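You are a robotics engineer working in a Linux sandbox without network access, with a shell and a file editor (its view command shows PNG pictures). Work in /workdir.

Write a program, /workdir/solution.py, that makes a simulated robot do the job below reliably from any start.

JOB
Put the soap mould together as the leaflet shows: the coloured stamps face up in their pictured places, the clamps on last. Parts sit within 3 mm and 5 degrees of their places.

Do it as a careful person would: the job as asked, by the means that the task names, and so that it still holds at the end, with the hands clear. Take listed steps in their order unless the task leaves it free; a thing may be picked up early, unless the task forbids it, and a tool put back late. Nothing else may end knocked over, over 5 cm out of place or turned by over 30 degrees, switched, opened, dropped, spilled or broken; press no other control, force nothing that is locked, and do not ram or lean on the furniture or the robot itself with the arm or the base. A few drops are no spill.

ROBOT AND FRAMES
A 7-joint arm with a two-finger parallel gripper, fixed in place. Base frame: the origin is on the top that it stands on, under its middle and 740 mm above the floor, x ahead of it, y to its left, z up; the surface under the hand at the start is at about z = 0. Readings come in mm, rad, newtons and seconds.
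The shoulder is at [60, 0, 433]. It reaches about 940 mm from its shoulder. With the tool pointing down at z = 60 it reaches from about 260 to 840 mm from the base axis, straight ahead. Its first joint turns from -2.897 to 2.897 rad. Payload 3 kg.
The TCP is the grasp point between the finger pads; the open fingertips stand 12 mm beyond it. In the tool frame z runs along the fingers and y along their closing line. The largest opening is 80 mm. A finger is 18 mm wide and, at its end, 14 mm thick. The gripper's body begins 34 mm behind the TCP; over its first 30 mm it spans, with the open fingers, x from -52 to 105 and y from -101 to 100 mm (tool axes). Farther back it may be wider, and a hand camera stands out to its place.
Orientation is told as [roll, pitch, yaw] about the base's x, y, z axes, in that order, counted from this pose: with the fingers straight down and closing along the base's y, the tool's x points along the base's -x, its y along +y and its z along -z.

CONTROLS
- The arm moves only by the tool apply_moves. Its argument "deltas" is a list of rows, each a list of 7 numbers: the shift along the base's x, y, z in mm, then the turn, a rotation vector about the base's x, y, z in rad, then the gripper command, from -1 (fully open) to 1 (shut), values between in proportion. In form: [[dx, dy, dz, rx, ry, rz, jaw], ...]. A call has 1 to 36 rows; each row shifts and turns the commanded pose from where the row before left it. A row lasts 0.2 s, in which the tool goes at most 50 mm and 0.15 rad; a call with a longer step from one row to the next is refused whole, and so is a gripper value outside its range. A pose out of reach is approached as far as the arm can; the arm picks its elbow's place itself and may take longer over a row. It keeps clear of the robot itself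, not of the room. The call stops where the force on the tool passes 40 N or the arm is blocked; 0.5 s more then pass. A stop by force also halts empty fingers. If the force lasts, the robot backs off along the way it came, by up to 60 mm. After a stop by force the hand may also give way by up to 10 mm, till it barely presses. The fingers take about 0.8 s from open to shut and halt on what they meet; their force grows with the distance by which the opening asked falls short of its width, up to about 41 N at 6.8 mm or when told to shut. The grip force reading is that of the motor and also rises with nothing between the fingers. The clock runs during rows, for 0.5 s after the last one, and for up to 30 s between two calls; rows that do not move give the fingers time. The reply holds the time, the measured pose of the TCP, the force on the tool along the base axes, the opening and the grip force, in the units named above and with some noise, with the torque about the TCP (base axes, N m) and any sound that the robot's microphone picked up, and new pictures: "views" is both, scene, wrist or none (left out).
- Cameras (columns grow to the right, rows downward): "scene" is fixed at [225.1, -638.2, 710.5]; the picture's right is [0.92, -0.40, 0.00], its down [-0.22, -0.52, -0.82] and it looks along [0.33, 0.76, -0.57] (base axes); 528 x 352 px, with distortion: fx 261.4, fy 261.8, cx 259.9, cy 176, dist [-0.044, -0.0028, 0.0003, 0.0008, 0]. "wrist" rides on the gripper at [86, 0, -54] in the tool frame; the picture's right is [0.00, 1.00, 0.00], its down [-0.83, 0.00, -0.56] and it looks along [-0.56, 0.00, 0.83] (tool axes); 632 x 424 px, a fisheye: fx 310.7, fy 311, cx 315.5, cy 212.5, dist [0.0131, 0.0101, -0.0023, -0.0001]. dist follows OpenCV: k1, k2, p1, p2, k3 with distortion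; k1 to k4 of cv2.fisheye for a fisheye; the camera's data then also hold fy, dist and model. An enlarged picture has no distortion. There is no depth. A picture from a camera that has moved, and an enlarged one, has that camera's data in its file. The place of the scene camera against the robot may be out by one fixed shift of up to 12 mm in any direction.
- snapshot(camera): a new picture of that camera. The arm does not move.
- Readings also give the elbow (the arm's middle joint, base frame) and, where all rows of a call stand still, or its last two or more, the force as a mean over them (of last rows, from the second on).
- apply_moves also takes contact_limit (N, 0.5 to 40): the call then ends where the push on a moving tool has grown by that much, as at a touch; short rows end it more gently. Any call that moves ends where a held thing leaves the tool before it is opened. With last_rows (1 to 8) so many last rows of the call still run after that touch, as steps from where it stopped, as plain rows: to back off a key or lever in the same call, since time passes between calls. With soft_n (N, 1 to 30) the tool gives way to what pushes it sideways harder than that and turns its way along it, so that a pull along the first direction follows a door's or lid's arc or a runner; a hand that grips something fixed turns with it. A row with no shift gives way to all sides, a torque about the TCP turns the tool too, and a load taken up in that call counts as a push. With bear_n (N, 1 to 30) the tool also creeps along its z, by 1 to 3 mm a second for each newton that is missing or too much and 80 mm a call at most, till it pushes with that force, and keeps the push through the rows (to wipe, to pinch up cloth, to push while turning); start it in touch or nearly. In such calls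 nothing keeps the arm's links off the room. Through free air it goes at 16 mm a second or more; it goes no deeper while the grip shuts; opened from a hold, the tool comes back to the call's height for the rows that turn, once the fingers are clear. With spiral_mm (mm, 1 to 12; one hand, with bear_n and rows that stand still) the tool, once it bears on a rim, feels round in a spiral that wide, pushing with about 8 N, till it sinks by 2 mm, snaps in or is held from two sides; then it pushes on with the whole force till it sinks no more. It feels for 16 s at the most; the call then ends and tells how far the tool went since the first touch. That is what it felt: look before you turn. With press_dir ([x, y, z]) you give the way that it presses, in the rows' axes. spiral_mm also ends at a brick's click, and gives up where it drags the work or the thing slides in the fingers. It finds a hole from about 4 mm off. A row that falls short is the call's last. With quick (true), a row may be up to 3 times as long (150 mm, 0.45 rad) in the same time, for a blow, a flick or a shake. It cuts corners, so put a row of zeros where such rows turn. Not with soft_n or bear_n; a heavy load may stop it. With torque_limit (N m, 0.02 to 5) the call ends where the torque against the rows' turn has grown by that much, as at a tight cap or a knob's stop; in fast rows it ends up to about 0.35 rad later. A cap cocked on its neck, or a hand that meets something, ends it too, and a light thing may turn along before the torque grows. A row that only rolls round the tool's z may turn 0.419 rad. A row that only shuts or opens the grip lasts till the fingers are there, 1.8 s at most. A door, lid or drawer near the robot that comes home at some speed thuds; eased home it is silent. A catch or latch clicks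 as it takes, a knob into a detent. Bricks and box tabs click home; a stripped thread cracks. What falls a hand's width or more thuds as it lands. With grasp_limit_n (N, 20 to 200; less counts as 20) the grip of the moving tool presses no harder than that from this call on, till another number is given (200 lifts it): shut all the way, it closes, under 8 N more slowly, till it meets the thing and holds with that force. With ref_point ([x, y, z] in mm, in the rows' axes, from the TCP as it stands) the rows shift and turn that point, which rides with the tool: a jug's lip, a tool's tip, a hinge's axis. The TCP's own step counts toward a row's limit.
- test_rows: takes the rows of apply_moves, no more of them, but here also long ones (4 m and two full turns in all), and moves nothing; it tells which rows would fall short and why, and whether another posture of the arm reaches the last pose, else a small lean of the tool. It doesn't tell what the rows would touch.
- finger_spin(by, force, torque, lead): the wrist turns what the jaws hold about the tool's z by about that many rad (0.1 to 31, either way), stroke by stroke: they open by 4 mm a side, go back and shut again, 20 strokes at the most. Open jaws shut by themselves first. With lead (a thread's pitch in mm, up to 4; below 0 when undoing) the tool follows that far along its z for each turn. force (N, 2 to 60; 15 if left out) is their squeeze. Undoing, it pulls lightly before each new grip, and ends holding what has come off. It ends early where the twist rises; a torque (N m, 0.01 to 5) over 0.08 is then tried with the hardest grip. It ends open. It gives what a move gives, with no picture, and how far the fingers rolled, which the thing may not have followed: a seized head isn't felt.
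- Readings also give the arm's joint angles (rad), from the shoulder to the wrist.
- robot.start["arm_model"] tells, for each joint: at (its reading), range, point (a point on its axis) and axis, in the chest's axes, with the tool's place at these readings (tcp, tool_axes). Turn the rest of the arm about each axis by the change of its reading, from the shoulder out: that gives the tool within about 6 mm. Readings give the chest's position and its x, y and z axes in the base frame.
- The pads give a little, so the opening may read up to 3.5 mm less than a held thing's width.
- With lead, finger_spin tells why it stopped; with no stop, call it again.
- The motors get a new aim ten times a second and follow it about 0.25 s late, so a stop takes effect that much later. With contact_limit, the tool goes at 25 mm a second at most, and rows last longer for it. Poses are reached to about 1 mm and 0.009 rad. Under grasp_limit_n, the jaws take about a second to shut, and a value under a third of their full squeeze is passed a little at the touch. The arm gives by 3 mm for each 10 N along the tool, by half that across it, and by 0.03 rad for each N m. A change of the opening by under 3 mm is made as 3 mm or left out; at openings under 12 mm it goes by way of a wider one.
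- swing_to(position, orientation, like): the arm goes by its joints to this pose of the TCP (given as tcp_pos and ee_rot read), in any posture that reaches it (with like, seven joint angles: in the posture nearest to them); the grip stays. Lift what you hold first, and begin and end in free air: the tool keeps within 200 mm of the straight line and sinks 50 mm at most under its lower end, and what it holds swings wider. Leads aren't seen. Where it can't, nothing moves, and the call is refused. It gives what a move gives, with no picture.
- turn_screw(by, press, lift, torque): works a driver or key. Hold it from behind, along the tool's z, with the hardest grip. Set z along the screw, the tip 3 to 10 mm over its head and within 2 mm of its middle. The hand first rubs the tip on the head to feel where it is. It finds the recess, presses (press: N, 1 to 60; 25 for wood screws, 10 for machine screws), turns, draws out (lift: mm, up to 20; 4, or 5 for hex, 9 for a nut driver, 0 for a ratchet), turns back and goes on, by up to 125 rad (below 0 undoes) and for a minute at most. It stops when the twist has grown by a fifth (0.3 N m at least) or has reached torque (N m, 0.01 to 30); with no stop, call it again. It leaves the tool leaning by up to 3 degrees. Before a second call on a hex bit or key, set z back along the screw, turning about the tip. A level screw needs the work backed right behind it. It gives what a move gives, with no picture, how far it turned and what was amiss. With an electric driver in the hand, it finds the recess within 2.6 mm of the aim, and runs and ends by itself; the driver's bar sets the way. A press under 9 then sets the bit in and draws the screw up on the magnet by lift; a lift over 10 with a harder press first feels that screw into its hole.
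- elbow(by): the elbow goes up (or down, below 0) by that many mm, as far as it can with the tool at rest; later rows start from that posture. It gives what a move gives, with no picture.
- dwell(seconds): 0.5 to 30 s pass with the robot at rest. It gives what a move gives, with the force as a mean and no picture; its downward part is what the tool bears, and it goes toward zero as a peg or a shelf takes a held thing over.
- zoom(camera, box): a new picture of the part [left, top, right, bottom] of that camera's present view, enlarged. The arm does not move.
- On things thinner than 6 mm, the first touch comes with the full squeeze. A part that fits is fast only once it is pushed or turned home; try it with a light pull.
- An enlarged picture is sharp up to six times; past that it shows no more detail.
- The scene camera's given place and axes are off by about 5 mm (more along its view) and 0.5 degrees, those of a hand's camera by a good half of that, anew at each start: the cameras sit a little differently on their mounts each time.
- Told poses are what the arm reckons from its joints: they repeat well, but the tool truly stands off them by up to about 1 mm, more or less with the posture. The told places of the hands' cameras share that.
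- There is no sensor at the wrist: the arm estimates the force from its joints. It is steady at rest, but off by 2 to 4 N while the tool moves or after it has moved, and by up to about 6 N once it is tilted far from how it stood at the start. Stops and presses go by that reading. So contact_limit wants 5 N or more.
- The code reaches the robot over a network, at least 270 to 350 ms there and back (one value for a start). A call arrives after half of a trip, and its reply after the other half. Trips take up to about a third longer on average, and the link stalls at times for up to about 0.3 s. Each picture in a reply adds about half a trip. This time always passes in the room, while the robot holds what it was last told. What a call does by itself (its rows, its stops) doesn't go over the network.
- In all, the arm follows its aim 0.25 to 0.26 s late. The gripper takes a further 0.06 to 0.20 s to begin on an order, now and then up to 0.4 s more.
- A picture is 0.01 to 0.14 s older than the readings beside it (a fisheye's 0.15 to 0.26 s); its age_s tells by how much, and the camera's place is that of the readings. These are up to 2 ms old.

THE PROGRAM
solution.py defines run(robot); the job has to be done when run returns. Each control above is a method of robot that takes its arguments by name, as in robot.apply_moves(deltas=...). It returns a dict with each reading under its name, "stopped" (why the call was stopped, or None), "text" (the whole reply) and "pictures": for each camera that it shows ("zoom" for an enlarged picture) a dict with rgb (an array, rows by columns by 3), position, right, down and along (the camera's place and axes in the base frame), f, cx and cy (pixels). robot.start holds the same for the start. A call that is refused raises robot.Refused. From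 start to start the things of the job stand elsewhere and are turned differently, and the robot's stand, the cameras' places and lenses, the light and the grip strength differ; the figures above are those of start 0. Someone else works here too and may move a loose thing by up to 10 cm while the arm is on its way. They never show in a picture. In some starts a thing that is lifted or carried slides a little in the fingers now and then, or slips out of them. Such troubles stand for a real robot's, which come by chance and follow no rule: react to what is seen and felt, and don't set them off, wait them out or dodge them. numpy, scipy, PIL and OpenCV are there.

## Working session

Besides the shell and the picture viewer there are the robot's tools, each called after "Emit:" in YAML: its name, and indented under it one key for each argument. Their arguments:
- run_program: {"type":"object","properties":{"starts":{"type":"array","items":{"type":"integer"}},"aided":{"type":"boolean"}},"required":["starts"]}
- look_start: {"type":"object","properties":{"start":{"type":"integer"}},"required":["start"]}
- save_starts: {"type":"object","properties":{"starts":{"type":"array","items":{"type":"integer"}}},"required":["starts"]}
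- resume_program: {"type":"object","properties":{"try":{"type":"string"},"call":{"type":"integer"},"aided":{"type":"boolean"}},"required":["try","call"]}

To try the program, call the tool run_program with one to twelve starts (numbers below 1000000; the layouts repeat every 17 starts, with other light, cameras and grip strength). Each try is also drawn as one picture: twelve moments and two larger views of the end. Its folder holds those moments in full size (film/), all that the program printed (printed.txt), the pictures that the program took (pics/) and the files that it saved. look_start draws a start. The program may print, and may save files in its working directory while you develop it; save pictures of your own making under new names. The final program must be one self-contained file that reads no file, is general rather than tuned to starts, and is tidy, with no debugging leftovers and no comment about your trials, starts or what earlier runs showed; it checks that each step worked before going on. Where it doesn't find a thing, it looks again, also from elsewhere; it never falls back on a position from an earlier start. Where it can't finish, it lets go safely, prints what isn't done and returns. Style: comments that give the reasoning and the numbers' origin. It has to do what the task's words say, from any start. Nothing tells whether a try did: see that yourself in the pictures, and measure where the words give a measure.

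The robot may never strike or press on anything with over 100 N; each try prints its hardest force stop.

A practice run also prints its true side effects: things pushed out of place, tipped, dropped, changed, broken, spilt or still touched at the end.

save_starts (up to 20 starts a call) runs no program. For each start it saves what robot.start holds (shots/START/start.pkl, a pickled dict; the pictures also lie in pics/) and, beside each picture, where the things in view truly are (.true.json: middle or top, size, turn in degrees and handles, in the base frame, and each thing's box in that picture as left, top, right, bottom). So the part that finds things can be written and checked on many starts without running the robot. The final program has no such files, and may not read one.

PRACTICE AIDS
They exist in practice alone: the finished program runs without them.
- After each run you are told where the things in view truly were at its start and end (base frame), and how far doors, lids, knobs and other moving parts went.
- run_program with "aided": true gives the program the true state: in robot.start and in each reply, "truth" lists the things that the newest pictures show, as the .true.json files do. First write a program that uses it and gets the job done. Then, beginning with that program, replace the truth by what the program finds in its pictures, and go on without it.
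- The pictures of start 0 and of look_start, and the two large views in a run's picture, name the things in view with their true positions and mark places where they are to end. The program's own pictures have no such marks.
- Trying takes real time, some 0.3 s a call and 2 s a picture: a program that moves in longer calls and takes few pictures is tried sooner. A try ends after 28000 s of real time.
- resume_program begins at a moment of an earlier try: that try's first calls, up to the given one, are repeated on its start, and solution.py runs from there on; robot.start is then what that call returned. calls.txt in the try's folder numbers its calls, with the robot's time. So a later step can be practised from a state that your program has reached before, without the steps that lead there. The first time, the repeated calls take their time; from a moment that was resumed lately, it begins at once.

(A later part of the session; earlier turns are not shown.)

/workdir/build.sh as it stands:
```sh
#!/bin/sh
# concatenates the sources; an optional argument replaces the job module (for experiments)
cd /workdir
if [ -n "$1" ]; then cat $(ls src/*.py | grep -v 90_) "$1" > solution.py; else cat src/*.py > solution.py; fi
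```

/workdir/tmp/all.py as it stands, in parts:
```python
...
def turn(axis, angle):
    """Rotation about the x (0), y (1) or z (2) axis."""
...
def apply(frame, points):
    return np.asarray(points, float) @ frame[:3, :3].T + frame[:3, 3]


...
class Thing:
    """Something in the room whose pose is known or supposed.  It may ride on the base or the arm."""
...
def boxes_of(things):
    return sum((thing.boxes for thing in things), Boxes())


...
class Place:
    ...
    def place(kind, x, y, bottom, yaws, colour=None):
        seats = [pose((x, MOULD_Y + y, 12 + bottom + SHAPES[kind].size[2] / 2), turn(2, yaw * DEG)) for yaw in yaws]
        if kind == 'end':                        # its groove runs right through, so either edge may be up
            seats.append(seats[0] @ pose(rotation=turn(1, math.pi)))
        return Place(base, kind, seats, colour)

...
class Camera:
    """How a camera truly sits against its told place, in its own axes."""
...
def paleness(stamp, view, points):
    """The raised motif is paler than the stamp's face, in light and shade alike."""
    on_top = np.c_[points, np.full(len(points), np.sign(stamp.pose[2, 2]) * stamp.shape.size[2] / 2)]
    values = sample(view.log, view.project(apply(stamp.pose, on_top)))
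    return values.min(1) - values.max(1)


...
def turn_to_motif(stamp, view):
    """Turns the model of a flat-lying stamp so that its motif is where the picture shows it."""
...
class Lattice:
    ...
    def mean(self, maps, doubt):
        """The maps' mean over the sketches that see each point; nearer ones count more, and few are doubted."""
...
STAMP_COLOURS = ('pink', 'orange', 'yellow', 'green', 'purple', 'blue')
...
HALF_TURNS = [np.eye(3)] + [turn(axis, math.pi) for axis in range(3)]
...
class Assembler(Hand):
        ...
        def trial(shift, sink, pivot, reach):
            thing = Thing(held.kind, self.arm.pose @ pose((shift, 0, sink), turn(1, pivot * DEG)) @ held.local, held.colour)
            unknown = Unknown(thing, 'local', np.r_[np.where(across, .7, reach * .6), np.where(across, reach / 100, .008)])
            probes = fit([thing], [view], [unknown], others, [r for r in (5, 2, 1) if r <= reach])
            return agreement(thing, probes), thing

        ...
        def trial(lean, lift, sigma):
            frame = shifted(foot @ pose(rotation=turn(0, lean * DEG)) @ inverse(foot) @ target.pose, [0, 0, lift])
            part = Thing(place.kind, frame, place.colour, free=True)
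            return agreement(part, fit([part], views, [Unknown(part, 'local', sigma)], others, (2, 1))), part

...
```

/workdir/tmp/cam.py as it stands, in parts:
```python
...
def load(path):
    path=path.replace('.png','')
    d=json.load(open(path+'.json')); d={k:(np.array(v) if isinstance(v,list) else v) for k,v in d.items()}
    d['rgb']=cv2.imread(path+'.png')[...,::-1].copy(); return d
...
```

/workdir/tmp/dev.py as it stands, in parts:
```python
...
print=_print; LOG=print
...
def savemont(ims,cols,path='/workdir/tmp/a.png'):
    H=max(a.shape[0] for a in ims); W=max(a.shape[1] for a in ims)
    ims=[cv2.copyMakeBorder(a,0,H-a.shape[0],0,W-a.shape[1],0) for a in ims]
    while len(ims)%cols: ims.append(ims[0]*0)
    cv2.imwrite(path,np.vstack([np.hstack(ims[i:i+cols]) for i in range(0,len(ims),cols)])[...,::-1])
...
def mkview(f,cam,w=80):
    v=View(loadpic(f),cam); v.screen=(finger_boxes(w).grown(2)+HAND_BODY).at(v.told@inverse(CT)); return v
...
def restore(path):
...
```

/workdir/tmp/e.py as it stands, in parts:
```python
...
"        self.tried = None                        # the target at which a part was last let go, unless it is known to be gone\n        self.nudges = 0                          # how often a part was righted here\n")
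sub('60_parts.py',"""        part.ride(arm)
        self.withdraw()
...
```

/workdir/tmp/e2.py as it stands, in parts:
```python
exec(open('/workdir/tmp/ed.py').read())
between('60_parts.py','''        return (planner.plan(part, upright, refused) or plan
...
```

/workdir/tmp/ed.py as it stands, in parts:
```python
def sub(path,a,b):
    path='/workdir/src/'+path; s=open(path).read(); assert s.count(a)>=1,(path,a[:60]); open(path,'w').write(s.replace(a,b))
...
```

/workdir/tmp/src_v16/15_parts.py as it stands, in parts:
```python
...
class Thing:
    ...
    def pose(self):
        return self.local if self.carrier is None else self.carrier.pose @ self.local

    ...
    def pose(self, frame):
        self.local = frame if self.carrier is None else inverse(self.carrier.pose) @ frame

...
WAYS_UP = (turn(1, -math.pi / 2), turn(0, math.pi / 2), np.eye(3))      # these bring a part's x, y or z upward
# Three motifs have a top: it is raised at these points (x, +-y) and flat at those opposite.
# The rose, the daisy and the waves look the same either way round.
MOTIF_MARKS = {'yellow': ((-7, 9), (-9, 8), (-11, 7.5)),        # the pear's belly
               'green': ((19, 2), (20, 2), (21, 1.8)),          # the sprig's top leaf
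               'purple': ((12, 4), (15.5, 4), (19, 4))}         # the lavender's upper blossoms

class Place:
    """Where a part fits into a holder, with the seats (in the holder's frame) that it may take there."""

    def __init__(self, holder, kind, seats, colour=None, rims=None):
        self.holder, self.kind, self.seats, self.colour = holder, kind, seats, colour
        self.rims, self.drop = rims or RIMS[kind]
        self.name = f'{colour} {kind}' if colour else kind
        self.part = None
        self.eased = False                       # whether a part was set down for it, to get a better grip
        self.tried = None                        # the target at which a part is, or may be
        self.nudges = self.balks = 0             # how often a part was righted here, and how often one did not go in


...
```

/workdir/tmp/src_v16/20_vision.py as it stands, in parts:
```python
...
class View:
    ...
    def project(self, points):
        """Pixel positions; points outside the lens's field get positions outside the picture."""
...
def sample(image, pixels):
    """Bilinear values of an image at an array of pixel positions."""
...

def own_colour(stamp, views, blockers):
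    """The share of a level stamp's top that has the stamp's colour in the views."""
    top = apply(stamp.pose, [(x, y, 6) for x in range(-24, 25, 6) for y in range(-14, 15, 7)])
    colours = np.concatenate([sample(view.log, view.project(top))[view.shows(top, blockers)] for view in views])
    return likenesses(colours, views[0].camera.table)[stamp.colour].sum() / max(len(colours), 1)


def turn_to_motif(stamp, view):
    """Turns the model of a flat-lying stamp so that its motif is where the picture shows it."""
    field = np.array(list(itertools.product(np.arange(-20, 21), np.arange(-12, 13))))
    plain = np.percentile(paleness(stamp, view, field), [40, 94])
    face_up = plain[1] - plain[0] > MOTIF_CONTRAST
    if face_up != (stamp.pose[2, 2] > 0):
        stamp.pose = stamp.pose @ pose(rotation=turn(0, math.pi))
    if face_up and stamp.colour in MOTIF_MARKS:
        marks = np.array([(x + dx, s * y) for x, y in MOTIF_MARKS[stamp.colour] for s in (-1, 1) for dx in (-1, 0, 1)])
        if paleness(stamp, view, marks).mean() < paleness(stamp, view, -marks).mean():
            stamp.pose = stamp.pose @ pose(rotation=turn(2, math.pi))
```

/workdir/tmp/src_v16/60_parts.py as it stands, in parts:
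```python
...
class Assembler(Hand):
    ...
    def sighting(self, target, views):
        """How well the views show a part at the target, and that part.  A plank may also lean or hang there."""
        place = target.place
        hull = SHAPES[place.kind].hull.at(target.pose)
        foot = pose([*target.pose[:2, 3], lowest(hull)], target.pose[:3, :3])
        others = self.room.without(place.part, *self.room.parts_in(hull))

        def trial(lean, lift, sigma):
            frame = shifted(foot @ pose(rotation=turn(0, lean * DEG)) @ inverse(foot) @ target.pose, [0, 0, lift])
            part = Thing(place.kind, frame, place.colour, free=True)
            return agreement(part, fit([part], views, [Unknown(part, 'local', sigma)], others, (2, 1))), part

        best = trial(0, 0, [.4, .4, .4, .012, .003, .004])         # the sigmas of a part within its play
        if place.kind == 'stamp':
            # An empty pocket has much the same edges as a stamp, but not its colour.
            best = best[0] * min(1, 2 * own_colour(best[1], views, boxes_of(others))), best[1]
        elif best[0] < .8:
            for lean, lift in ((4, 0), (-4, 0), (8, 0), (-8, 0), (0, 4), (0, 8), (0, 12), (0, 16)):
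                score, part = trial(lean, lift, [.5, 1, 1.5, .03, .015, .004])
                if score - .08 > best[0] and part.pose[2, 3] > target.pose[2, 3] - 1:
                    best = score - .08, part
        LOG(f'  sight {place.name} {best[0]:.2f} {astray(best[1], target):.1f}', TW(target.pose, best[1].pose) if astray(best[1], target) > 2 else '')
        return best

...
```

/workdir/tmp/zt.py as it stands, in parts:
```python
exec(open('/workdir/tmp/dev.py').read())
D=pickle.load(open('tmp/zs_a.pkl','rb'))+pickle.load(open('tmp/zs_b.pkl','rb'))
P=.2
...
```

View /workdir/tmp/a.png

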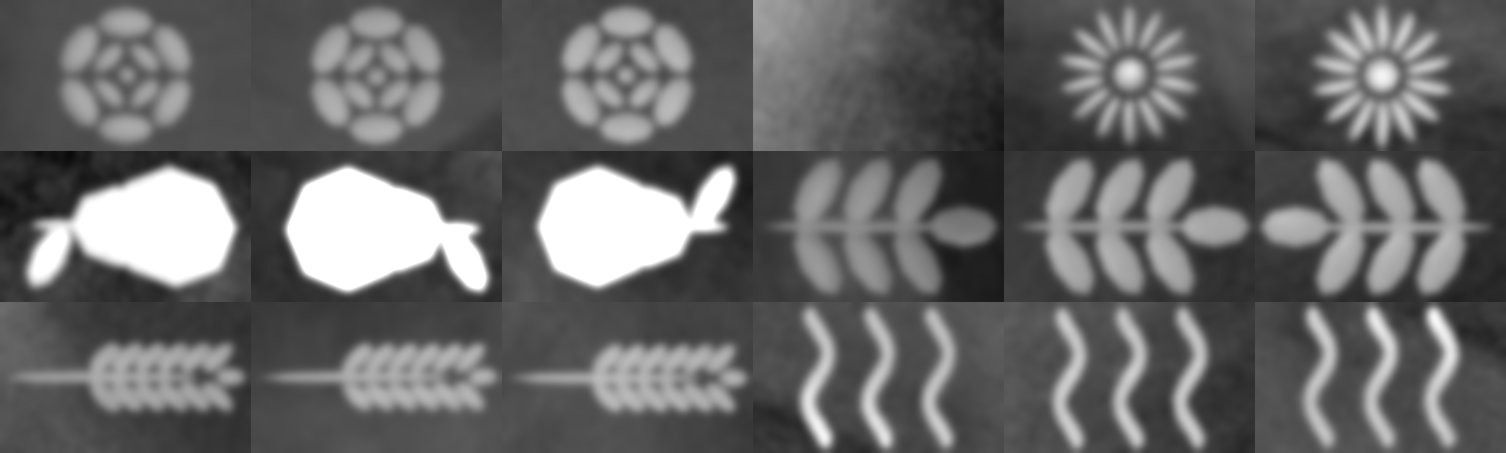

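```bash
cd /workdir && cat > tmp/zu.py <<'E'
exec(open('/workdir/tmp/dev.py').read())
D=pickle.load(open('tmp/zs_a.pkl','rb'))+pickle.load(open('tmp/zs_b.pkl','rb'))
P=.125
gx,gy=np.meshgrid(np.arange(-27,27.01,P),np.arange(17,-17.01,-P))
M={};out=[]
for z,post,col,T,tab,e in D:
    cam=Camera(); cam.table=tab; v=mkview(z,cam); s=Thing('stamp',T,col)
    turn_to_motif(s,v); out.append((z,post,col,s.pose,tab,e))
    pal=paleness(s,v,np.c_[gx.ravel(),gy.ravel()]).reshape(gx.shape)
    if '172/pics/135' not in z: M.setdefault(col,[]).append(pal)
pickle.dump(out,open('tmp/zs.pkl','wb'))
ims=[]
for col in STAMP_COLOURS:
    m=np.mean(M[col],0); lo,hi=np.percentile(m,[5,99.5]); im=np.repeat(np.uint8(np.clip((m-lo)/(hi-lo)*230+20,0,255))[...,None],3,2).copy()
    for x in range(-25,26,5):
        for y in range(-15,16,5): cv2.circle(im,(int((x+27)/P),int((17-y)/P)),2 if x%10==0 and y%10==0 else 1,(255,0,0),-1)
    ims.append(im)
savemont(ims,3)
E
python3 tmp/zu.py; grep -n "MOTIF\|paleness" src/*.py
```

```text
src/15_parts.py:110:MOTIF_MARKS = {'yellow': ((-7, 9), (-9, 8), (-11, 7.5)),        # the pear's belly
src/15_parts.py:136:    stamps = [[place('stamp', x, y, -POCKET_DEPTH, [90] if colour in MOTIF_MARKS else [90, -90], colour)
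src/20_vision.py:310:MOTIF_CONTRAST = .07   # half of what the faintest motif shows against its face
src/20_vision.py:313:def paleness(stamp, view, points):
src/20_vision.py:330:    plain = np.percentile(paleness(stamp, view, field), [40, 94])
src/20_vision.py:331:    face_up = plain[1] - plain[0] > MOTIF_CONTRAST
src/20_vision.py:334:    if face_up and stamp.colour in MOTIF_MARKS:
src/20_vision.py:335:        marks = np.array([(x + dx, s * y) for x, y in MOTIF_MARKS[stamp.colour] for s in (-1, 1) for dx in (-1, 0, 1)])
src/20_vision.py:336:        if paleness(stamp, view, marks).mean() < paleness(stamp, view, -marks).mean():
```

View /workdir/tmp/a.png

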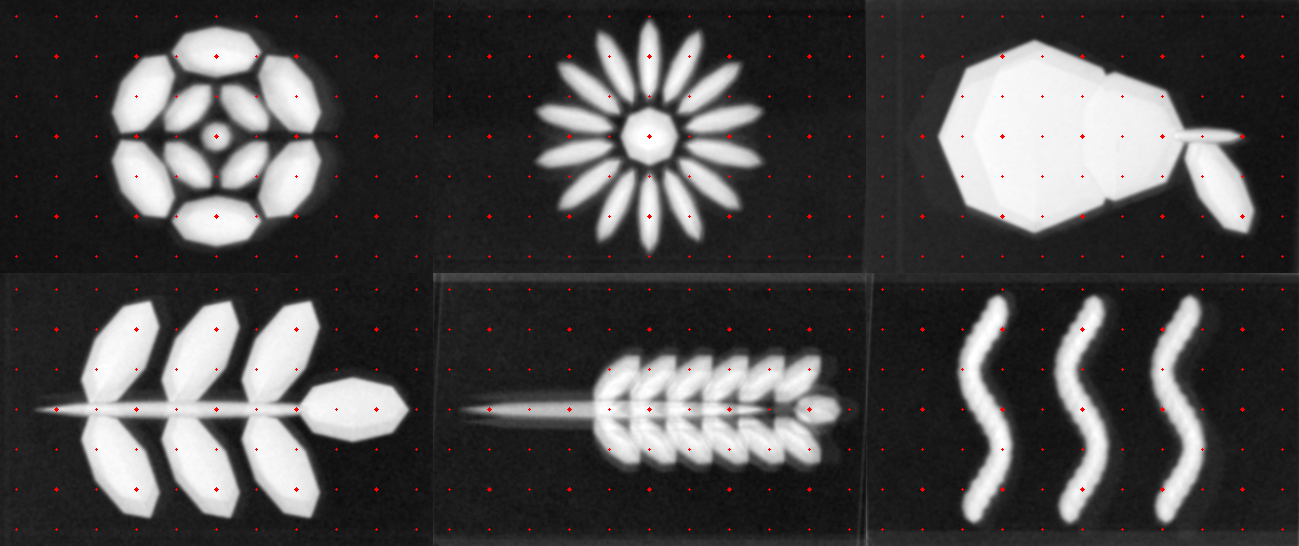

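```bash
cd /workdir && sed -n 60,100p tmp/dev.py; cat src/95_debug.py; cat tmp/ed.py; cat > tmp/e1.py <<'E'
exec(open('/workdir/tmp/ed.py').read())
s=open('src/15_parts.py').read()
a=s.index("# Three motifs have a top"); b=s.index("\n\nclass Place")
s=s[:a]+'''# The stamps' motifs as strokes: (width, points as x + yj).  They are a rose, a daisy, a pear, a sprig, lavender and waves.
MOTIFS = {'pink': [(5.5, np.array([10.5 - 2.7j, 10.5 + 2.7j]) * 1j ** (k / 3)) for k in range(1, 12, 2)]
                  + [(3.7, np.array([5 - 1.8j, 5 + 1.8j]) * 1j ** (k + .5)) for k in range(4)],
          'orange': [(7, [0, 0])] + [(2.4, np.array([6j, 13j]) * 1j ** (k / 3.5)) for k in range(14)],
          'yellow': [(23, [-6, -6]), (15.5, [0, 4.5]), (5, [15.5 - 3.5j, 19 - 9.5j])],
          'green': [(7, [14, 20.5]), (1.8, [-21, 11])]
                   + [(5.5, [x + 3.5j * s, x + 4.5 + 10.5j * s]) for x in (-14, -4, 6) for s in (-1, 1)],
          'purple': [(12, [-1, 16]), (2, [-22, 0])],
          'blue': [(3, np.array([1.5 + 13j, -2 + 5j, 2 - 5j, -1.5 - 13j]) + x) for x in (-12, 0, 12)]}
EITHER_WAY = ('pink', 'orange', 'blue')                                 # these motifs look the same after half a turn
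'''+s[b:]
s=s.replace("[90] if colour in MOTIF_MARKS else [90, -90]","[90, -90] if colour in EITHER_WAY else [90]")
open('src/15_parts.py','w').write(s)
s=open('src/20_vision.py').read()
a=s.index("MOTIF_CONTRAST ="); b=s.index("def own_colour")
s=s[:a]+'''MOTIF_SEEN = .55       # a motif matches its drawing by about 0.9; a blank back, or the motif turned about, by under 0.4


def motif_match(stamp, view):
    """How well (-1 to 1) the view shows the stamp's motif where its model has it.

    The raised motif is paler than the face.  Sheen pales a blank back as much, so only detail of 1 to 3 mm counts.
    """
    y, x = np.mgrid[-60:61, -100:101] / 4                          # the face without its rim, at 4 px a mm
    values = sample(view.log, view.project(apply(stamp.pose, np.dstack([x, y, np.full(x.shape, 6)]))))
    pale, drawn = values.min(2) - values.max(2), np.zeros(x.shape, np.float32)
    for width, points in MOTIFS[stamp.colour]:
        cv2.polylines(drawn, [np.int32(4 * np.c_[np.real(points), np.imag(points)] + [100.5, 60.5])], False, 1, round(4 * width))
    pale, drawn = (cv2.GaussianBlur(image, (0, 0), 4) - cv2.GaussianBlur(image, (0, 0), 12) for image in (pale, drawn))
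    return cv2.matchTemplate(pale, drawn[8:-8, 8:-8], cv2.TM_CCOEFF_NORMED).max()          # the model may be 2 mm off


'''+s[b:]
a=s.index("def turn_to_motif")
s=s[:a]+'''def turn_to_motif(stamp, view):
    """Turns the model of a flat-lying stamp so that its motif is where the picture shows it, or else underneath."""
    trials = [Thing('stamp', stamp.pose @ pose(rotation=half), stamp.colour) for half in HALF_TURNS]
    stamp.pose = max(trials, key=lambda trial: motif_match(trial, view) if trial.pose[2, 2] > 0 else MOTIF_SEEN).pose


'''
open('src/20_vision.py','w').write(s)
E
python3 tmp/e1.py; tail -c 300 tmp/src_v16/20_vision.py | cat -A | tail -4; ls runs/*/d*.pkl | wc -l; ls runs/044*/d* | head -30
```

```text
    print()
    return x[:N].reshape(-1,6)
def survey(n):
    out,tr,st=pickle.load(open(sorted(glob.glob(f'/workdir/runs/*_start{n}/survey.pkl'))[0],'rb'))
    cam=Camera(); vs=[]
    for o in out:
        v=View(o,cam); v.screen=(finger_boxes(80).grown(3)+HAND_BODY).at(v.told@inverse(CT)); vs.append(v)
    return vs,tr,st
def survey2(n):
    out,tr,st=pickle.load(open(sorted(glob.glob(f'/workdir/runs/*_start{n}/survey2.pkl'))[-1],'rb'))
    cam=Camera(); vs=[]
    for o in out:
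        v=View(o,cam); v.screen=(finger_boxes(80).grown(3)+HAND_BODY).at(v.told@inverse(CT)); vs.append(v)
    return vs,tr,st
def tri(obs):
    from scipy.optimize import least_squares
    r=least_squares(lambda p:np.concatenate([v.project(p)-np.array(q) for v,q in obs]),[200,0,50]); return r.x,abs(r.fun).max()
def truth_things(tr):
    out=[]
    for t in tr:
        nm=t['name']; T=pose(t['centre'],turn(2,t['yaw']*DEG)); col=None
        if 'stamp' in nm: k='stamp'; col=nm.split()[0]; T[2,3]=5.5; T=T@pose((0,0,0),turn(2,90*DEG))
        elif 'base' in nm: k='base'
        elif 'rest' in nm: k='long rest' if t['size'][1]>200 else 'short rest'
        elif 'leaflet' in nm:
            if 'leaflet' not in SHAPES: continue
            k='leaflet'; T=pose(t['centre'][:2]+[0],T[:3,:3])@pose((0,-96.5,0))@LEAFLET_LEAN
        elif nm in('long divider','short divider'): k=nm
        else: k=nm.split()[-1]
        if k not in SHAPES: continue
        if t.get('tilt',0)>45 and k!='stamp': T=T@pose((0,0,0),turn(0,90*DEG))
        if not any(o.kind==k and np.linalg.norm(o.pose[:3,3]-T[:3,3])<8 for o in out): out.append(Thing(k,T,col))
    return out
def restore(path):
    import types
    s=pickle.load(open(path if path.endswith('.pkl') else path+'.pkl','rb')); a=Assembler.__new__(Assembler)
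    a.camera=Camera(); a.camera.offset=s['offset']; a.camera.table=s['table']; a.room=Room(); a.room.outline=s['outline']; a.room.walls=Boxes(**s['walls'])
    a.arm=types.SimpleNamespace(pose=s['pose'],aim=s['pose'],width=s['width'],joints=s['joints'],model=Kinematics(s['start']))
    a.planner=Planner(a.arm.model,a.room,s['mount']); a.held=None; a.way=None; a.clues=[]; a.misses=0; a.tag=s['tag']
    T=a.room.things=[Thing(k,p,c) for k,c,p,_ in s['things']]
    if not a.room.all('base') and s['tag']!='survey':


np.set_printoptions(precision=1,suppress=True,linewidth=170)
_L=[]; VERBOSE=0
def LOG(*a):
    _L.append(' '.join(str(x) for x in a)); open('log.txt','a').write(_L[-1]+'\n')
_print=print
def print(*a):
    LOG('!!',*a); _print(str(' '.join(map(str,a)))[:110])
def TW(a,b): return twist_between(a,b)*[1,1,1,57.3,57.3,57.3]
_N=[0]
def SAVE(view,probes,k=1.5):
    im=cv2.resize(view.rgb,None,fx=k,fy=k,interpolation=cv2.INTER_CUBIC)
    for p in probes:
        if p.view is view:
            for q,a in zip(view.project(apply(p.thing.pose,p.points)),p.agreed):
                cv2.circle(im,tuple(int(round(((x+.5)*k-.5)*8)) for x in q),8,(0,255,0) if a>.25 else (255,0,0),-1,cv2.LINE_AA,3)
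    _N[0]+=1; cv2.imwrite(f'm{_N[0]}.jpg',im[...,::-1]); _L and open('log.txt','a').write(f'[m{_N[0]}]')
import pickle
_D=[0]
def DUMP(tag,a,*views):
    T=a.room.things; _D[0]+=1
    pickle.dump(dict(tag=tag,things=[(t.kind,t.colour,t.pose,None if t.carrier is None else 'base' if t.carrier is a.base else 'arm') for t in T],
        places=[T.index(p.part) if p.part in T else -1 for p in a.places],offset=a.camera.offset,table=a.camera.table,pose=a.arm.pose,aim=a.arm.aim,way=a.way and vars(a.way),width=a.arm.width,
        joints=a.arm.joints,grip=a.grip and dict(vars(a.grip)),outline=a.room.outline,walls=vars(a.room.walls),start={k:v for k,v in a.robot.start.items() if k!='pictures'},mount=a.planner.mount,
        views=[({**v.lens,'rgb':cv2.imencode('.png',v.rgb)[1]},vars(v.screen)) for v in views]),open(f'd{_D[0]}.pkl','wb'))
    open('log.txt','a').write(f'[d{_D[0]}]')
_T=[None]
def NOTE(r):
    if r.get('truth') and r.get('pictures'): _T[0]=r['truth']
    if 'thud' in r.get('text','') or r.get('sound'): LOG('  SOUND',r.get('sound'),r['t'])
    if r.get('stopped') and 'as much as was asked' not in r['stopped']: LOG('  STOP',r['stopped'][:90],np.array(r['tcp_pos']))
    return r
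def TRUE(a,part):
    c=[t for t in _T[0] or [] if part.name.split()[0] in t['name'].replace('mould ','').replace('dark ','') or part.kind in t['name'] and not part.colour]
    if c:
        t=min(c,key=lambda t:np.linalg.norm(t['centre']-part.pose[:3,3])); d=(t['centre']-part.pose[:3,3])@part.pose[:3,:3]
        LOG('    true-est',d,f"tilt {t.get('tilt',0)} est {np.degrees(np.arccos(min(1,abs(part.pose[2,2])))):.1f}")
def sub(path,a,b):
    path='/workdir/src/'+path; s=open(path).read(); assert s.count(a)>=1,(path,a[:60]); open(path,'w').write(s.replace(a,b))
def between(path,a,b,new):
    "replaces from the start of a up to (not including) b; b=None means to the end"
    path='/workdir/src/'+path; s=open(path).read(); i=s.index(a); j=len(s) if b is None else s.index(b,i+1); open(path,'w').write(s[:i]+new+s[j:])
        if paleness(stamp, view, marks).mean() < paleness(stamp, view, -marks).mean():$
            stamp.pose = stamp.pose @ pose(rotation=turn(2, math.pi))$
$
$
14344
runs/044_start146/d1.pkl
runs/044_start146/d10.pkl
runs/044_start146/d100.pkl
runs/044_start146/d101.pkl
runs/044_start146/d102.pkl
runs/044_start146/d103.pkl
runs/044_start146/d104.pkl
runs/044_start146/d105.pkl
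runs/044_start146/d106.pkl
runs/044_start146/d107.pkl
runs/044_start146/d108.pkl
runs/044_start146/d109.pkl
runs/044_start146/d11.pkl
runs/044_start146/d110.pkl
runs/044_start146/d111.pkl
runs/044_start146/d112.pkl
runs/044_start146/d113.pkl
runs/044_start146/d12.pkl
runs/044_start146/d13.pkl
runs/044_start146/d14.pkl
runs/044_start146/d15.pkl
runs/044_start146/d16.pkl
runs/044_start146/d17.pkl
runs/044_start146/d18.pkl
runs/044_start146/d19.pkl
runs/044_start146/d2.pkl
runs/044_start146/d20.pkl
runs/044_start146/d21.pkl
runs/044_start146/d22.pkl
runs/044_start146/d23.pkl
```

```bash
cd /workdir && sed -n 100,115p tmp/dev.py; cat > tmp/zv.py <<'E'
exec(open('/workdir/tmp/dev.py').read())
D=pickle.load(open('tmp/zs.pkl','rb'))
R={}
for z,post,col,T,tab,e in D:
    cam=Camera(); cam.table=tab; v=mkview(z,cam)
    a=motif_match(Thing('stamp',T,col),v); b=motif_match(Thing('stamp',T@pose(rotation=turn(2,math.pi)),col),v)
    if '172/pics/135' in z: print('blank',[(c,round(float(max(motif_match(Thing('stamp',T@pose(rotation=h),c),v) for h in HALF_TURNS[::3])),2)) for c in STAMP_COLOURS]); continue
    R.setdefault(col,[]).append((a,b,z[14:17]+'/'+z[23:26],e))
for c,r in R.items():
    r.sort(); print(c,'low',[(round(float(a),2),n,round(e,2)) for a,b,n,e in r[:3]],'med %.2f'%np.median([x[0] for x in r]),'flip max %.2f'%max(x[1] for x in r))
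E
python3 tmp/zv.py
cat > tmp/zw.py <<'E'
exec(open('/workdir/tmp/dev.py').read())
LOG=lambda *a:0
R={}
for run in sorted(glob.glob('runs/0[456]*')):
    if int(run[5:8])<42: continue
    for n in range(1,90):
        f=f'{run}/d{n}.pkl'
        if not os.path.exists(f): break
        s=pickle.load(open(f,'rb'))
        if s['tag'] not in('confirm','audit') or max(s['places'][6:])>=0: continue
        if s['tag']=='confirm' and min(s['places'][:6])>=0: continue
        a,vs=restore(f)
        ps=[a.places[s['places'].index(-1)]] if s['tag']=='confirm' else [p for p in a.places if p.part]
        for p in ps:
            T=a.base.pose@p.seats[0]
            m=[max(motif_match(Thing('stamp',T@pose(rotation=h),p.colour),v) for v in vs) for h in HALF_TURNS[::3]]
            R.setdefault((s['tag'],p.colour),[]).append((m[0],m[1],f[5:-4]))
for c,r in sorted(R.items()):
    r.sort(); print(c,len(r),'low',[(round(float(a),2),n) for a,b,n in r[:3]],'med %.2f'%np.median([x[0] for x in r]),'flip max %.2f'%max(x[1] for x in r))
E
python3 tmp/zw.py
```

```text
    if not a.room.all('base') and s['tag']!='survey':
        head,n=path.replace('.pkl','').rsplit('/d',1)
        for e in range(int(n),0,-1):
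            b=[t for t in pickle.load(open(f'{head}/d{e}.pkl','rb'))['things'] if t[0]=='base']
            if b: T.append(Thing('base',b[0][2])); break
    a.base=(a.room.all('base') or [None])[0]
    a.steps=leaflet_steps(a.base); a.places=[p for st in a.steps for p in st]
    for t,(_,_,_,c) in zip(T,s['things']):
        if c: t.ride(a.base if c=='base' else a.arm)
        if c=='arm': a.held=t
    for p,i in zip(a.places,s['places']): p.part=T[i] if i>=0 else None; p.tried=p.part and min(targets_in(p),key=lambda t:astray(p.part,t))
    a.grip=None
    if s['grip']: a.grip=Grip.__new__(Grip); vars(a.grip).update(s['grip'])
    return a,[View({**l,'rgb':cv2.imdecode(l['rgb'],1)},a.camera,Boxes(**b)) for l,b in s['views']]
SAVE=DUMP=TRUE=lambda *a,**k:None
blank [('pink', 0.18), ('orange', 0.03), ('yellow', 0.1), ('green', 0.16), ('purple', 0.1), ('blue', 0.15)]
pink low [(0.87, '174/047', np.float64(0.63)), (0.87, '175/048', np.float64(0.64)), (0.9, '172/047', np.float64(0.79))] med 0.93 flip max 0.93
orange low [(0.87, '169/100', np.float64(0.85)), (0.88, '172/113', np.float64(0.62)), (0.88, '207/122', np.float64(0.91))] med 0.92 flip max 0.95
yellow low [(0.77, '172/165', np.float64(0.53)), (0.78, '179/210', np.float64(0.63)), (0.89, '169/139', np.float64(0.66))] med 0.94 flip max 0.23
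green low [(0.95, '169/174', np.float64(0.75)), (0.95, '175/150', np.float64(0.67)), (0.95, '174/149', np.float64(0.88))] med 0.96 flip max 0.25
purple low [(0.77, '182/181', np.float64(0.75)), (0.81, '187/268', np.float64(0.92)), (0.81, '175/183', np.float64(0.89))] med 0.82 flip max 0.32
blue low [(0.88, '169/233', np.float64(0.3)), (0.92, '207/362', np.float64(0.74)), (0.95, '207/385', np.float64(0.66))] med 0.98 flip max 0.98
('audit', 'blue') 74 low [(0.85, '044_start146/d42'), (0.86, '062_start1047/d44'), (0.86, '055_start1030/d42')] med 0.95 flip max 0.97
('audit', 'green') 74 low [(0.88, '044_start152/d44'), (0.88, '045_start158/d47'), (0.88, '045_start159/d50')] med 0.92 flip max 0.27
('audit', 'orange') 146 low [(0.46, '065_start1057/d74'), (0.5, '065_start1057/d81'), (0.51, '065_start1057/d88')] med 0.71 flip max 0.82
('audit', 'pink') 147 low [(0.65, '065_start1057/d88'), (0.65, '065_start1057/d74'), (0.67, '065_start1057/d81')] med 0.90 flip max 0.92
('audit', 'purple') 74 low [(0.75, '044_start147/d51'), (0.76, '044_start156/d63'), (0.77, '044_start151/d48')] med 0.83 flip max 0.33
('audit', 'yellow') 146 low [(0.62, '065_start1057/d81'), (0.64, '065_start1057/d88'), (0.64, '065_start1057/d74')] med 0.90 flip max 0.11
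('confirm', 'blue') 69 low [(0.79, '065_start1069/d54'), (0.86, '062_start1050/d46'), (0.87, '042_start132/d43')] med 0.97 flip max 0.98
('confirm', 'green') 71 low [(0.82, '055_start1036/d46'), (0.89, '045_start157/d30'), (0.9, '065_start1058/d26')] med 0.95 flip max 0.29
('confirm', 'orange') 72 low [(0.72, '043_start142/d13'), (0.74, '045_start159/d15'), (0.75, '055_start1026/d17')] med 0.90 flip max 0.93
('confirm', 'pink') 71 low [(0.86, '042_start135/d7'), (0.88, '042_start139/d11'), (0.89, '044_start152/d7')] med 0.92 flip max 0.93
('confirm', 'purple') 69 low [(0.81, '047_start1011/d66'), (0.82, '053_start1021/d37'), (0.82, '055_start1025/d38')] med 0.85 flip max 0.26
('confirm', 'yellow') 72 low [(0.89, '062_start1048/d30'), (0.9, '065_start1066/d19'), (0.91, '065_start1058/d19')] med 0.93 flip max 0.09
```

```bash
cd /workdir && cat > tmp/e2.py <<'E'
exec(open('/workdir/tmp/ed.py').read())
sub('20_vision.py',"MOTIF_SEEN = .55       # a motif matches its drawing by about 0.9; a blank back, or the motif turned about, by under 0.4",
"MOTIF_SEEN = .52       # a motif matches its drawing by over 0.7; a blank back, or the motif turned about, by under 0.35")
sub('60_parts.py',"""            # An empty pocket has much the same edges as a stamp, but not its colour.
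            best = best[0] * min(1, 2 * own_colour(best[1], views, boxes_of(others))), best[1]
""","""            # An empty pocket has much the same edges as a stamp, but not its colour.  A newly put stamp has to show its motif too.
            face_up = bool(place.part) or max(motif_match(best[1], view) for view in views) > MOTIF_SEEN
            best = best[0] * face_up * min(1, 2 * own_colour(best[1], views, boxes_of(others))), best[1]
""")
E
python3 tmp/e2.py && ./build.sh && sed -n 118,132p runs/069_start172/calls.txt | cut -c1-150; cat src/90_job.py; cat tmp/inj.py
```

```text
118 277.9 s swing_to
119 278.3 s snapshot
120 283.8 s apply_moves
121 285.7 s apply_moves
122 286.1 s snapshot
123 288.1 s apply_moves
124 289.2 s apply_moves
125 293.7 s apply_moves
126 294.1 s snapshot
127 297.2 s apply_moves
128 298.8 s apply_moves
129 299.2 s snapshot
130 301.4 s apply_moves
131 303.3 s apply_moves
132 307.6 s swing_to


def run(robot):
    assembler = Assembler(robot)
    try:
        done = assembler.assemble()
    finally:
        assembler.release()
    missing = [place.name for place in assembler.places if not place.part]
    print('The mould is together.' if done else 'Not done: ' + ', '.join(missing or ['the last check of the mould']))
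# practice only: drops held parts at random moments, the way real slips happen
class Dropper(Assembler):
    def __init__(self,robot):
        super().__init__(robot)
        self.dice=np.random.default_rng(int(robot.start['pictures']['wrist']['rgb'].sum())%100000); self.when=None; self.drops={}
    def pick(self,plan):
        super().pick(plan); k=plan.part.kind
        p={'stamp':.12,'side':.45,'end':.45,'long divider':.6,'short divider':.45,'clamp':.45}[k]
        self.when=self.dice.choice(['lift','lift','lift','lift','carry','carry','over']) if self.drops.get(k,0)<(2 if k=='stamp' else 1) and self.dice.random()<p else None
    def drop(self,tilt):
        arm=self.arm; self.when=None; k=self.held.kind; self.drops[k]=self.drops.get(k,0)+1; home=arm.aim
        if tilt: arm.move(home@pose(rotation=turn(1,self.dice.uniform(-tilt,tilt)*DEG)@turn(0,self.dice.uniform(-tilt,tilt)*DEG/2)))
        LOG('  INJECT',self.held.name,self.held.pose[:3,3])
        arm.set_opening(self.grip.width+8); arm.set_opening(self.grip.width+8)
        arm.move(shifted(home,[0,0,0 if tilt else 30])); arm.set_opening(0); self.check()
    def withdraw(self):
        if self.held and self.way and self.when=='lift':
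            w=self.way; self.check(self.arm.move(w.poses[1],step=9)); f=self.dice.random()
            self.check(self.arm.move(pose(w.poses[1][:3,3]*(1-f)+f*w.poses[2][:3,3],w.poses[1][:3,:3]))); self.drop(0)
        super().withdraw()
    def travel(self,target,joints):
        if self.held and self.when=='carry': self.withdraw(); self.drop(12 if self.held.kind!='stamp' else 35)
        super().travel(target,joints)
        if self.held and self.when=='over': self.drop(8 if self.held.kind!='stamp' else 30)
def run(robot):
    a=Dropper(robot)
    try: done=a.assemble()
    finally: a.release()
    print('OK' if done else 'Not done: '+', '.join(p.name for p in a.places if not p.part))
```

Emit:
resume_program:
  try: "069_start172"
  call: 134
  aided: true

```text
start 172: the program crashed; ended at 311 s after 0 calls; force stops 0; side effects: none; picture: runs/070_start172/film.png
truly, at the start (base frame, mm): pink soap stamp middle [544.0, -110.0, 6.0], turned 136.0 degrees; orange soap stamp middle [213.0, 45.0, 6.0], turned -164.0 degrees; yellow soap stamp middle [251.0, -49.0, 6.0], turned -2.0 degrees; green soap stamp middle [280.0, -192.0, 6.0], turned 48.0 degrees; purple soap stamp middle [259.0, -367.0, 6.0], turned -166.0 degrees; blue soap stamp middle [197.0, -147.0, 6.0], turned -147.0 degrees; dark mould clamp middle [648.0, 232.0, 20.0], turned -144.0 degrees; dark mould clamp middle [676.0, 193.0, 20.0], turned -144.0 degrees; long divider middle [705.0, 155.0, 29.0], turned -144.0 degrees; mould side middle [733.0, 116.0, 33.0], turned -144.0 degrees; mould side middle [762.0, 78.0, 33.0], turned 36.0 degrees; short divider middle [329.0, -237.0, 29.0], turned -135.0 degrees; short divider middle [359.0, -267.0, 29.0], turned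 -135.0 degrees; mould end middle [398.0, -154.0, 23.0], turned -41.0 degrees; mould end middle [472.0, -436.0, 23.0], turned -31.0 degrees; soap mould base middle [449.0, 46.0, 12.0], turned -135.0 degrees
truly, at the end (base frame, mm): pink soap stamp middle [517.0, 57.0, 26.0], turned -135.0 degrees; orange soap stamp middle [478.0, 17.0, 26.0], turned -135.0 degrees; yellow soap stamp middle [251.0, -49.0, 6.0], turned -2.0 degrees; green soap stamp middle [280.0, -192.0, 6.0], turned 48.0 degrees; purple soap stamp middle [259.0, -367.0, 6.0], turned -166.0 degrees; blue soap stamp middle [197.0, -147.0, 6.0], turned -147.0 degrees; dark mould clamp middle [648.0, 232.0, 20.0], turned -144.0 degrees; dark mould clamp middle [676.0, 193.0, 20.0], turned -144.0 degrees; long divider middle [705.0, 155.0, 29.0], turned -144.0 degrees; mould side middle [733.0, 116.0, 33.0], turned -144.0 degrees; mould side middle [762.0, 78.0, 33.0], turned 36.0 degrees; short divider middle [329.0, -237.0, 29.0], turned -135.0 degrees; short divider middle [359.0, -267.0, 29.0], turned -135.0 degrees; mould end middle [398.0, -154.0, 23.0], turned -41.0 degrees; mould end middle [472.0, -436.0, 23.0], turned -31.0 degrees; soap mould base middle [449.0, 46.0, 12.0], turned -135.0 degrees
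Traceback (most recent call last):
  File "solution.py", line 2561, in run
    assembler = Assembler(robot)
  File "solution.py", line 1868, in __init__
    super().__init__(robot)
    ~~~~~~~~~~~~~~~~^^^^^^^
  File "solution.py", line 1714, in __init__
    mount = inverse(self.arm.pose) @ View(robot.start['pictures']['wrist'], self.camera).told
                                          ~~~~~~~~~~~~~~~~~~~~~~~^^^^^^^^^
KeyError: 'wrist'
```

```bash
cd /workdir && grep -n -B1 zoom runs/069_start172/calls.txt | head -16; cat src/30_arm.py | sed -n 60,147p
```

```text
36-36 90.1 s snapshot
37:37 93.7 s zoom
--
63-63 147.0 s snapshot
64:64 149.8 s zoom
--
89-89 215.7 s snapshot
90:90 217.8 s zoom
--
108-108 253.7 s snapshot
109:109 254.9 s zoom
--
135-135 311.0 s snapshot
136:136 312.6 s zoom
--
157-157 364.6 s snapshot
        return Boxes.spanning((-380, 60, -60, 135, -60, 60)).at(pose(points[4], np.c_[along, across, np.cross(along, across)]))

    def solve(self, tool, guess=None):
        """Joint angles for the pose with the elbow up, or None if it is out of reach."""
        if guess is None:
            bearing = polar(apply(tool, [0, 0, -200]))[1]
            heading = tool[:3, 1]
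            twist = wrap(math.atan2(-heading[0], heading[1]) - bearing - 45 * DEG) + 45 * DEG
            guess = [bearing, .4, 0, 2.0, 0, .8, -twist]
        joints = np.array(guess, float)
        low, high = self.range.T + [[JOINT_MARGIN], [-JOINT_MARGIN]]
        for _ in range(40):
            now, points, axes = self.forward(joints)
            # 200 mm is the tool's length: it makes turns comparable with shifts.
            miss = np.r_[tool[:3, 3] - now[:3, 3], 200 * to_rotvec(tool[:3, :3] @ now[:3, :3].T)]
            if np.linalg.norm(miss) < .5:
                return joints if low[6] + ROLL_MARGIN < joints[6] < high[6] - ROLL_MARGIN else None
            slope = np.c_[np.cross(axes, now[:3, 3] - points), 200 * axes].T
            # The third and fifth joints take the arm out of its upright plane: they are used sparingly.
            ease = np.array([1, 1, .1, 1, .3, 1, 1])
            for _ in range(2):
                step = ease * (slope.T @ np.linalg.solve((slope * ease) @ slope.T + 30 * np.eye(6), miss))
                ease[((joints <= low) & (step < 0)) | ((joints >= high) & (step > 0))] = 0
            moved = np.clip(joints + step * min(1, .5 / abs(step).max()), low, high)
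            if abs(moved - joints).max() < 2e-4:
                break
            joints = moved
        return None


class Arm:
    """Moves the tool through absolute poses and keeps the latest readings."""

    def __init__(self, robot):
        self.robot = robot
        self.model = Kinematics(robot.start)
        self.opening = FULL_OPENING          # as asked; the reading is self.width
        self._note(robot.start)
        self.aim = self.pose

    def _note(self, reply):
        self.reply = reply
        NOTE(reply)
        self.pose = pose(reply['tcp_pos'], Rotation.from_euler('xyz', reply['ee_rot']).as_matrix() @ TOOL_DOWN)
        self.width = reply['width']
        self.joints = np.array(reply['joint angles'])

    def _rows(self, poses, start):
        jaw = 1 - 2 * self.opening / FULL_OPENING
        return [[*map(float, b[:3, 3] - a[:3, 3]), *map(float, to_rotvec(b[:3, :3] @ a[:3, :3].T)), float(jaw)]
                for a, b in zip([start] + poses, poses)]

    def follow(self, poses, **options):
        """Goes through the poses, one a row.  Returns why it was stopped, or None."""
        for first in range(0, len(poses), 36):
            chunk = poses[first:first + 36]
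            self._note(self.robot.apply_moves(deltas=self._rows(chunk, self.aim), **options))
            self.aim = chunk[-1]
            miss = twist_between(self.aim, self.pose)
            short = np.linalg.norm(miss[:3]) > 6 or np.linalg.norm(miss[3:]) > 3 * DEG
            why = self.reply['stopped'] or (short and 'the arm fell short')
            if why:
                self.aim = self.pose
                return why
        return None

    def move(self, *targets, step=25.0, **options):
        """Straight from each pose to the next, `step` mm a row."""
        return self.follow([row for a, b in zip((self.aim,) + targets, targets) for row in between(a, b, step)], **options)

    def swing(self, target, joints, stride):
        """Goes by the joints to the posture, in parts of so many rad at most.  Returns why it was stopped, or None."""
        start, count = self.joints, math.ceil(abs(joints - self.joints).max() / stride + 1e-9)
        for k in range(1, count + 1):
            posture = start + (joints - start) * k / count
            tool = target if k == count else self.model.forward(posture)[0]
            angles = Rotation.from_matrix(tool[:3, :3] @ TOOL_DOWN).as_euler('xyz')
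            self._note(self.robot.swing_to(position=tool[:3, 3].tolist(), orientation=angles.tolist(), like=posture.tolist()))
            self.aim = self.pose if self.reply['stopped'] else tool
            if self.reply['stopped']:
                return self.reply['stopped']
        return None

    def set_opening(self, opening):
        self.opening = float(np.clip(opening, 0, FULL_OPENING))
        self.follow([self.aim] * 3)
```

Emit:
resume_program:
  try: "069_start172"
  call: 108
  aided: true

```text
start 172: the program ran to its end; ended at 1950 s after 711 calls; force stops 0; side effects: none; picture: runs/071_start172/film.png
truly, at the start (base frame, mm): pink soap stamp middle [544.0, -110.0, 6.0], turned 136.0 degrees; orange soap stamp middle [213.0, 45.0, 6.0], turned -164.0 degrees; yellow soap stamp middle [251.0, -49.0, 6.0], turned -2.0 degrees; green soap stamp middle [280.0, -192.0, 6.0], turned 48.0 degrees; purple soap stamp middle [259.0, -367.0, 6.0], turned -166.0 degrees; blue soap stamp middle [197.0, -147.0, 6.0], turned -147.0 degrees; dark mould clamp middle [648.0, 232.0, 20.0], turned -144.0 degrees; dark mould clamp middle [676.0, 193.0, 20.0], turned -144.0 degrees; long divider middle [705.0, 155.0, 29.0], turned -144.0 degrees; mould side middle [733.0, 116.0, 33.0], turned -144.0 degrees; mould side middle [762.0, 78.0, 33.0], turned 36.0 degrees; short divider middle [329.0, -237.0, 29.0], turned -135.0 degrees; short divider middle [359.0, -267.0, 29.0], turned -135.0 degrees; mould end middle [398.0, -154.0, 23.0], turned -41.0 degrees; mould end middle [472.0, -436.0, 23.0], turned -31.0 degrees; soap mould base middle [449.0, 46.0, 12.0], turned -135.0 degrees
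truly, at the end (base frame, mm): pink soap stamp middle [517.0, 57.0, 26.0], turned -135.0 degrees; orange soap stamp middle [478.0, 17.0, 26.0], turned -135.0 degrees; yellow soap stamp middle [438.0, -22.0, 26.0], turned -135.0 degrees; green soap stamp middle [463.0, 110.0, 26.0], turned -135.0 degrees; purple soap stamp middle [424.0, 71.0, 26.0], turned -135.0 degrees; blue soap stamp middle [384.0, 31.0, 26.0], turned -135.0 degrees; dark mould clamp middle [373.0, -33.0, 62.0], turned -45.0 degrees; dark mould clamp middle [528.0, 121.0, 62.0], turned -45.0 degrees; long divider middle [450.0, 44.0, 47.0], turned -135.0 degrees; mould side middle [394.0, 101.0, 43.0], turned -135.0 degrees; mould side middle [508.0, -12.0, 43.0], turned 45.0 degrees; short divider middle [470.0, 64.0, 47.0], turned -45.0 degrees; short divider middle [431.0, 24.0, 47.0], turned 135.0 degrees; mould end middle [388.0, -18.0, 47.0], turned -45.0 degrees; mould end middle [513.0, 106.0, 47.0], turned 135.0 degrees; soap mould base middle [449.0, 46.0, 12.0], turned -135.0 degrees
long divider: the long divider is not where it was
clamp: the clamp slipped out
clamp: the clamp slipped out
clamp: the long rest is not where it was
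clamp: the long rest is not where it was
clamp: the long rest is not where it was
The mould is together.
```

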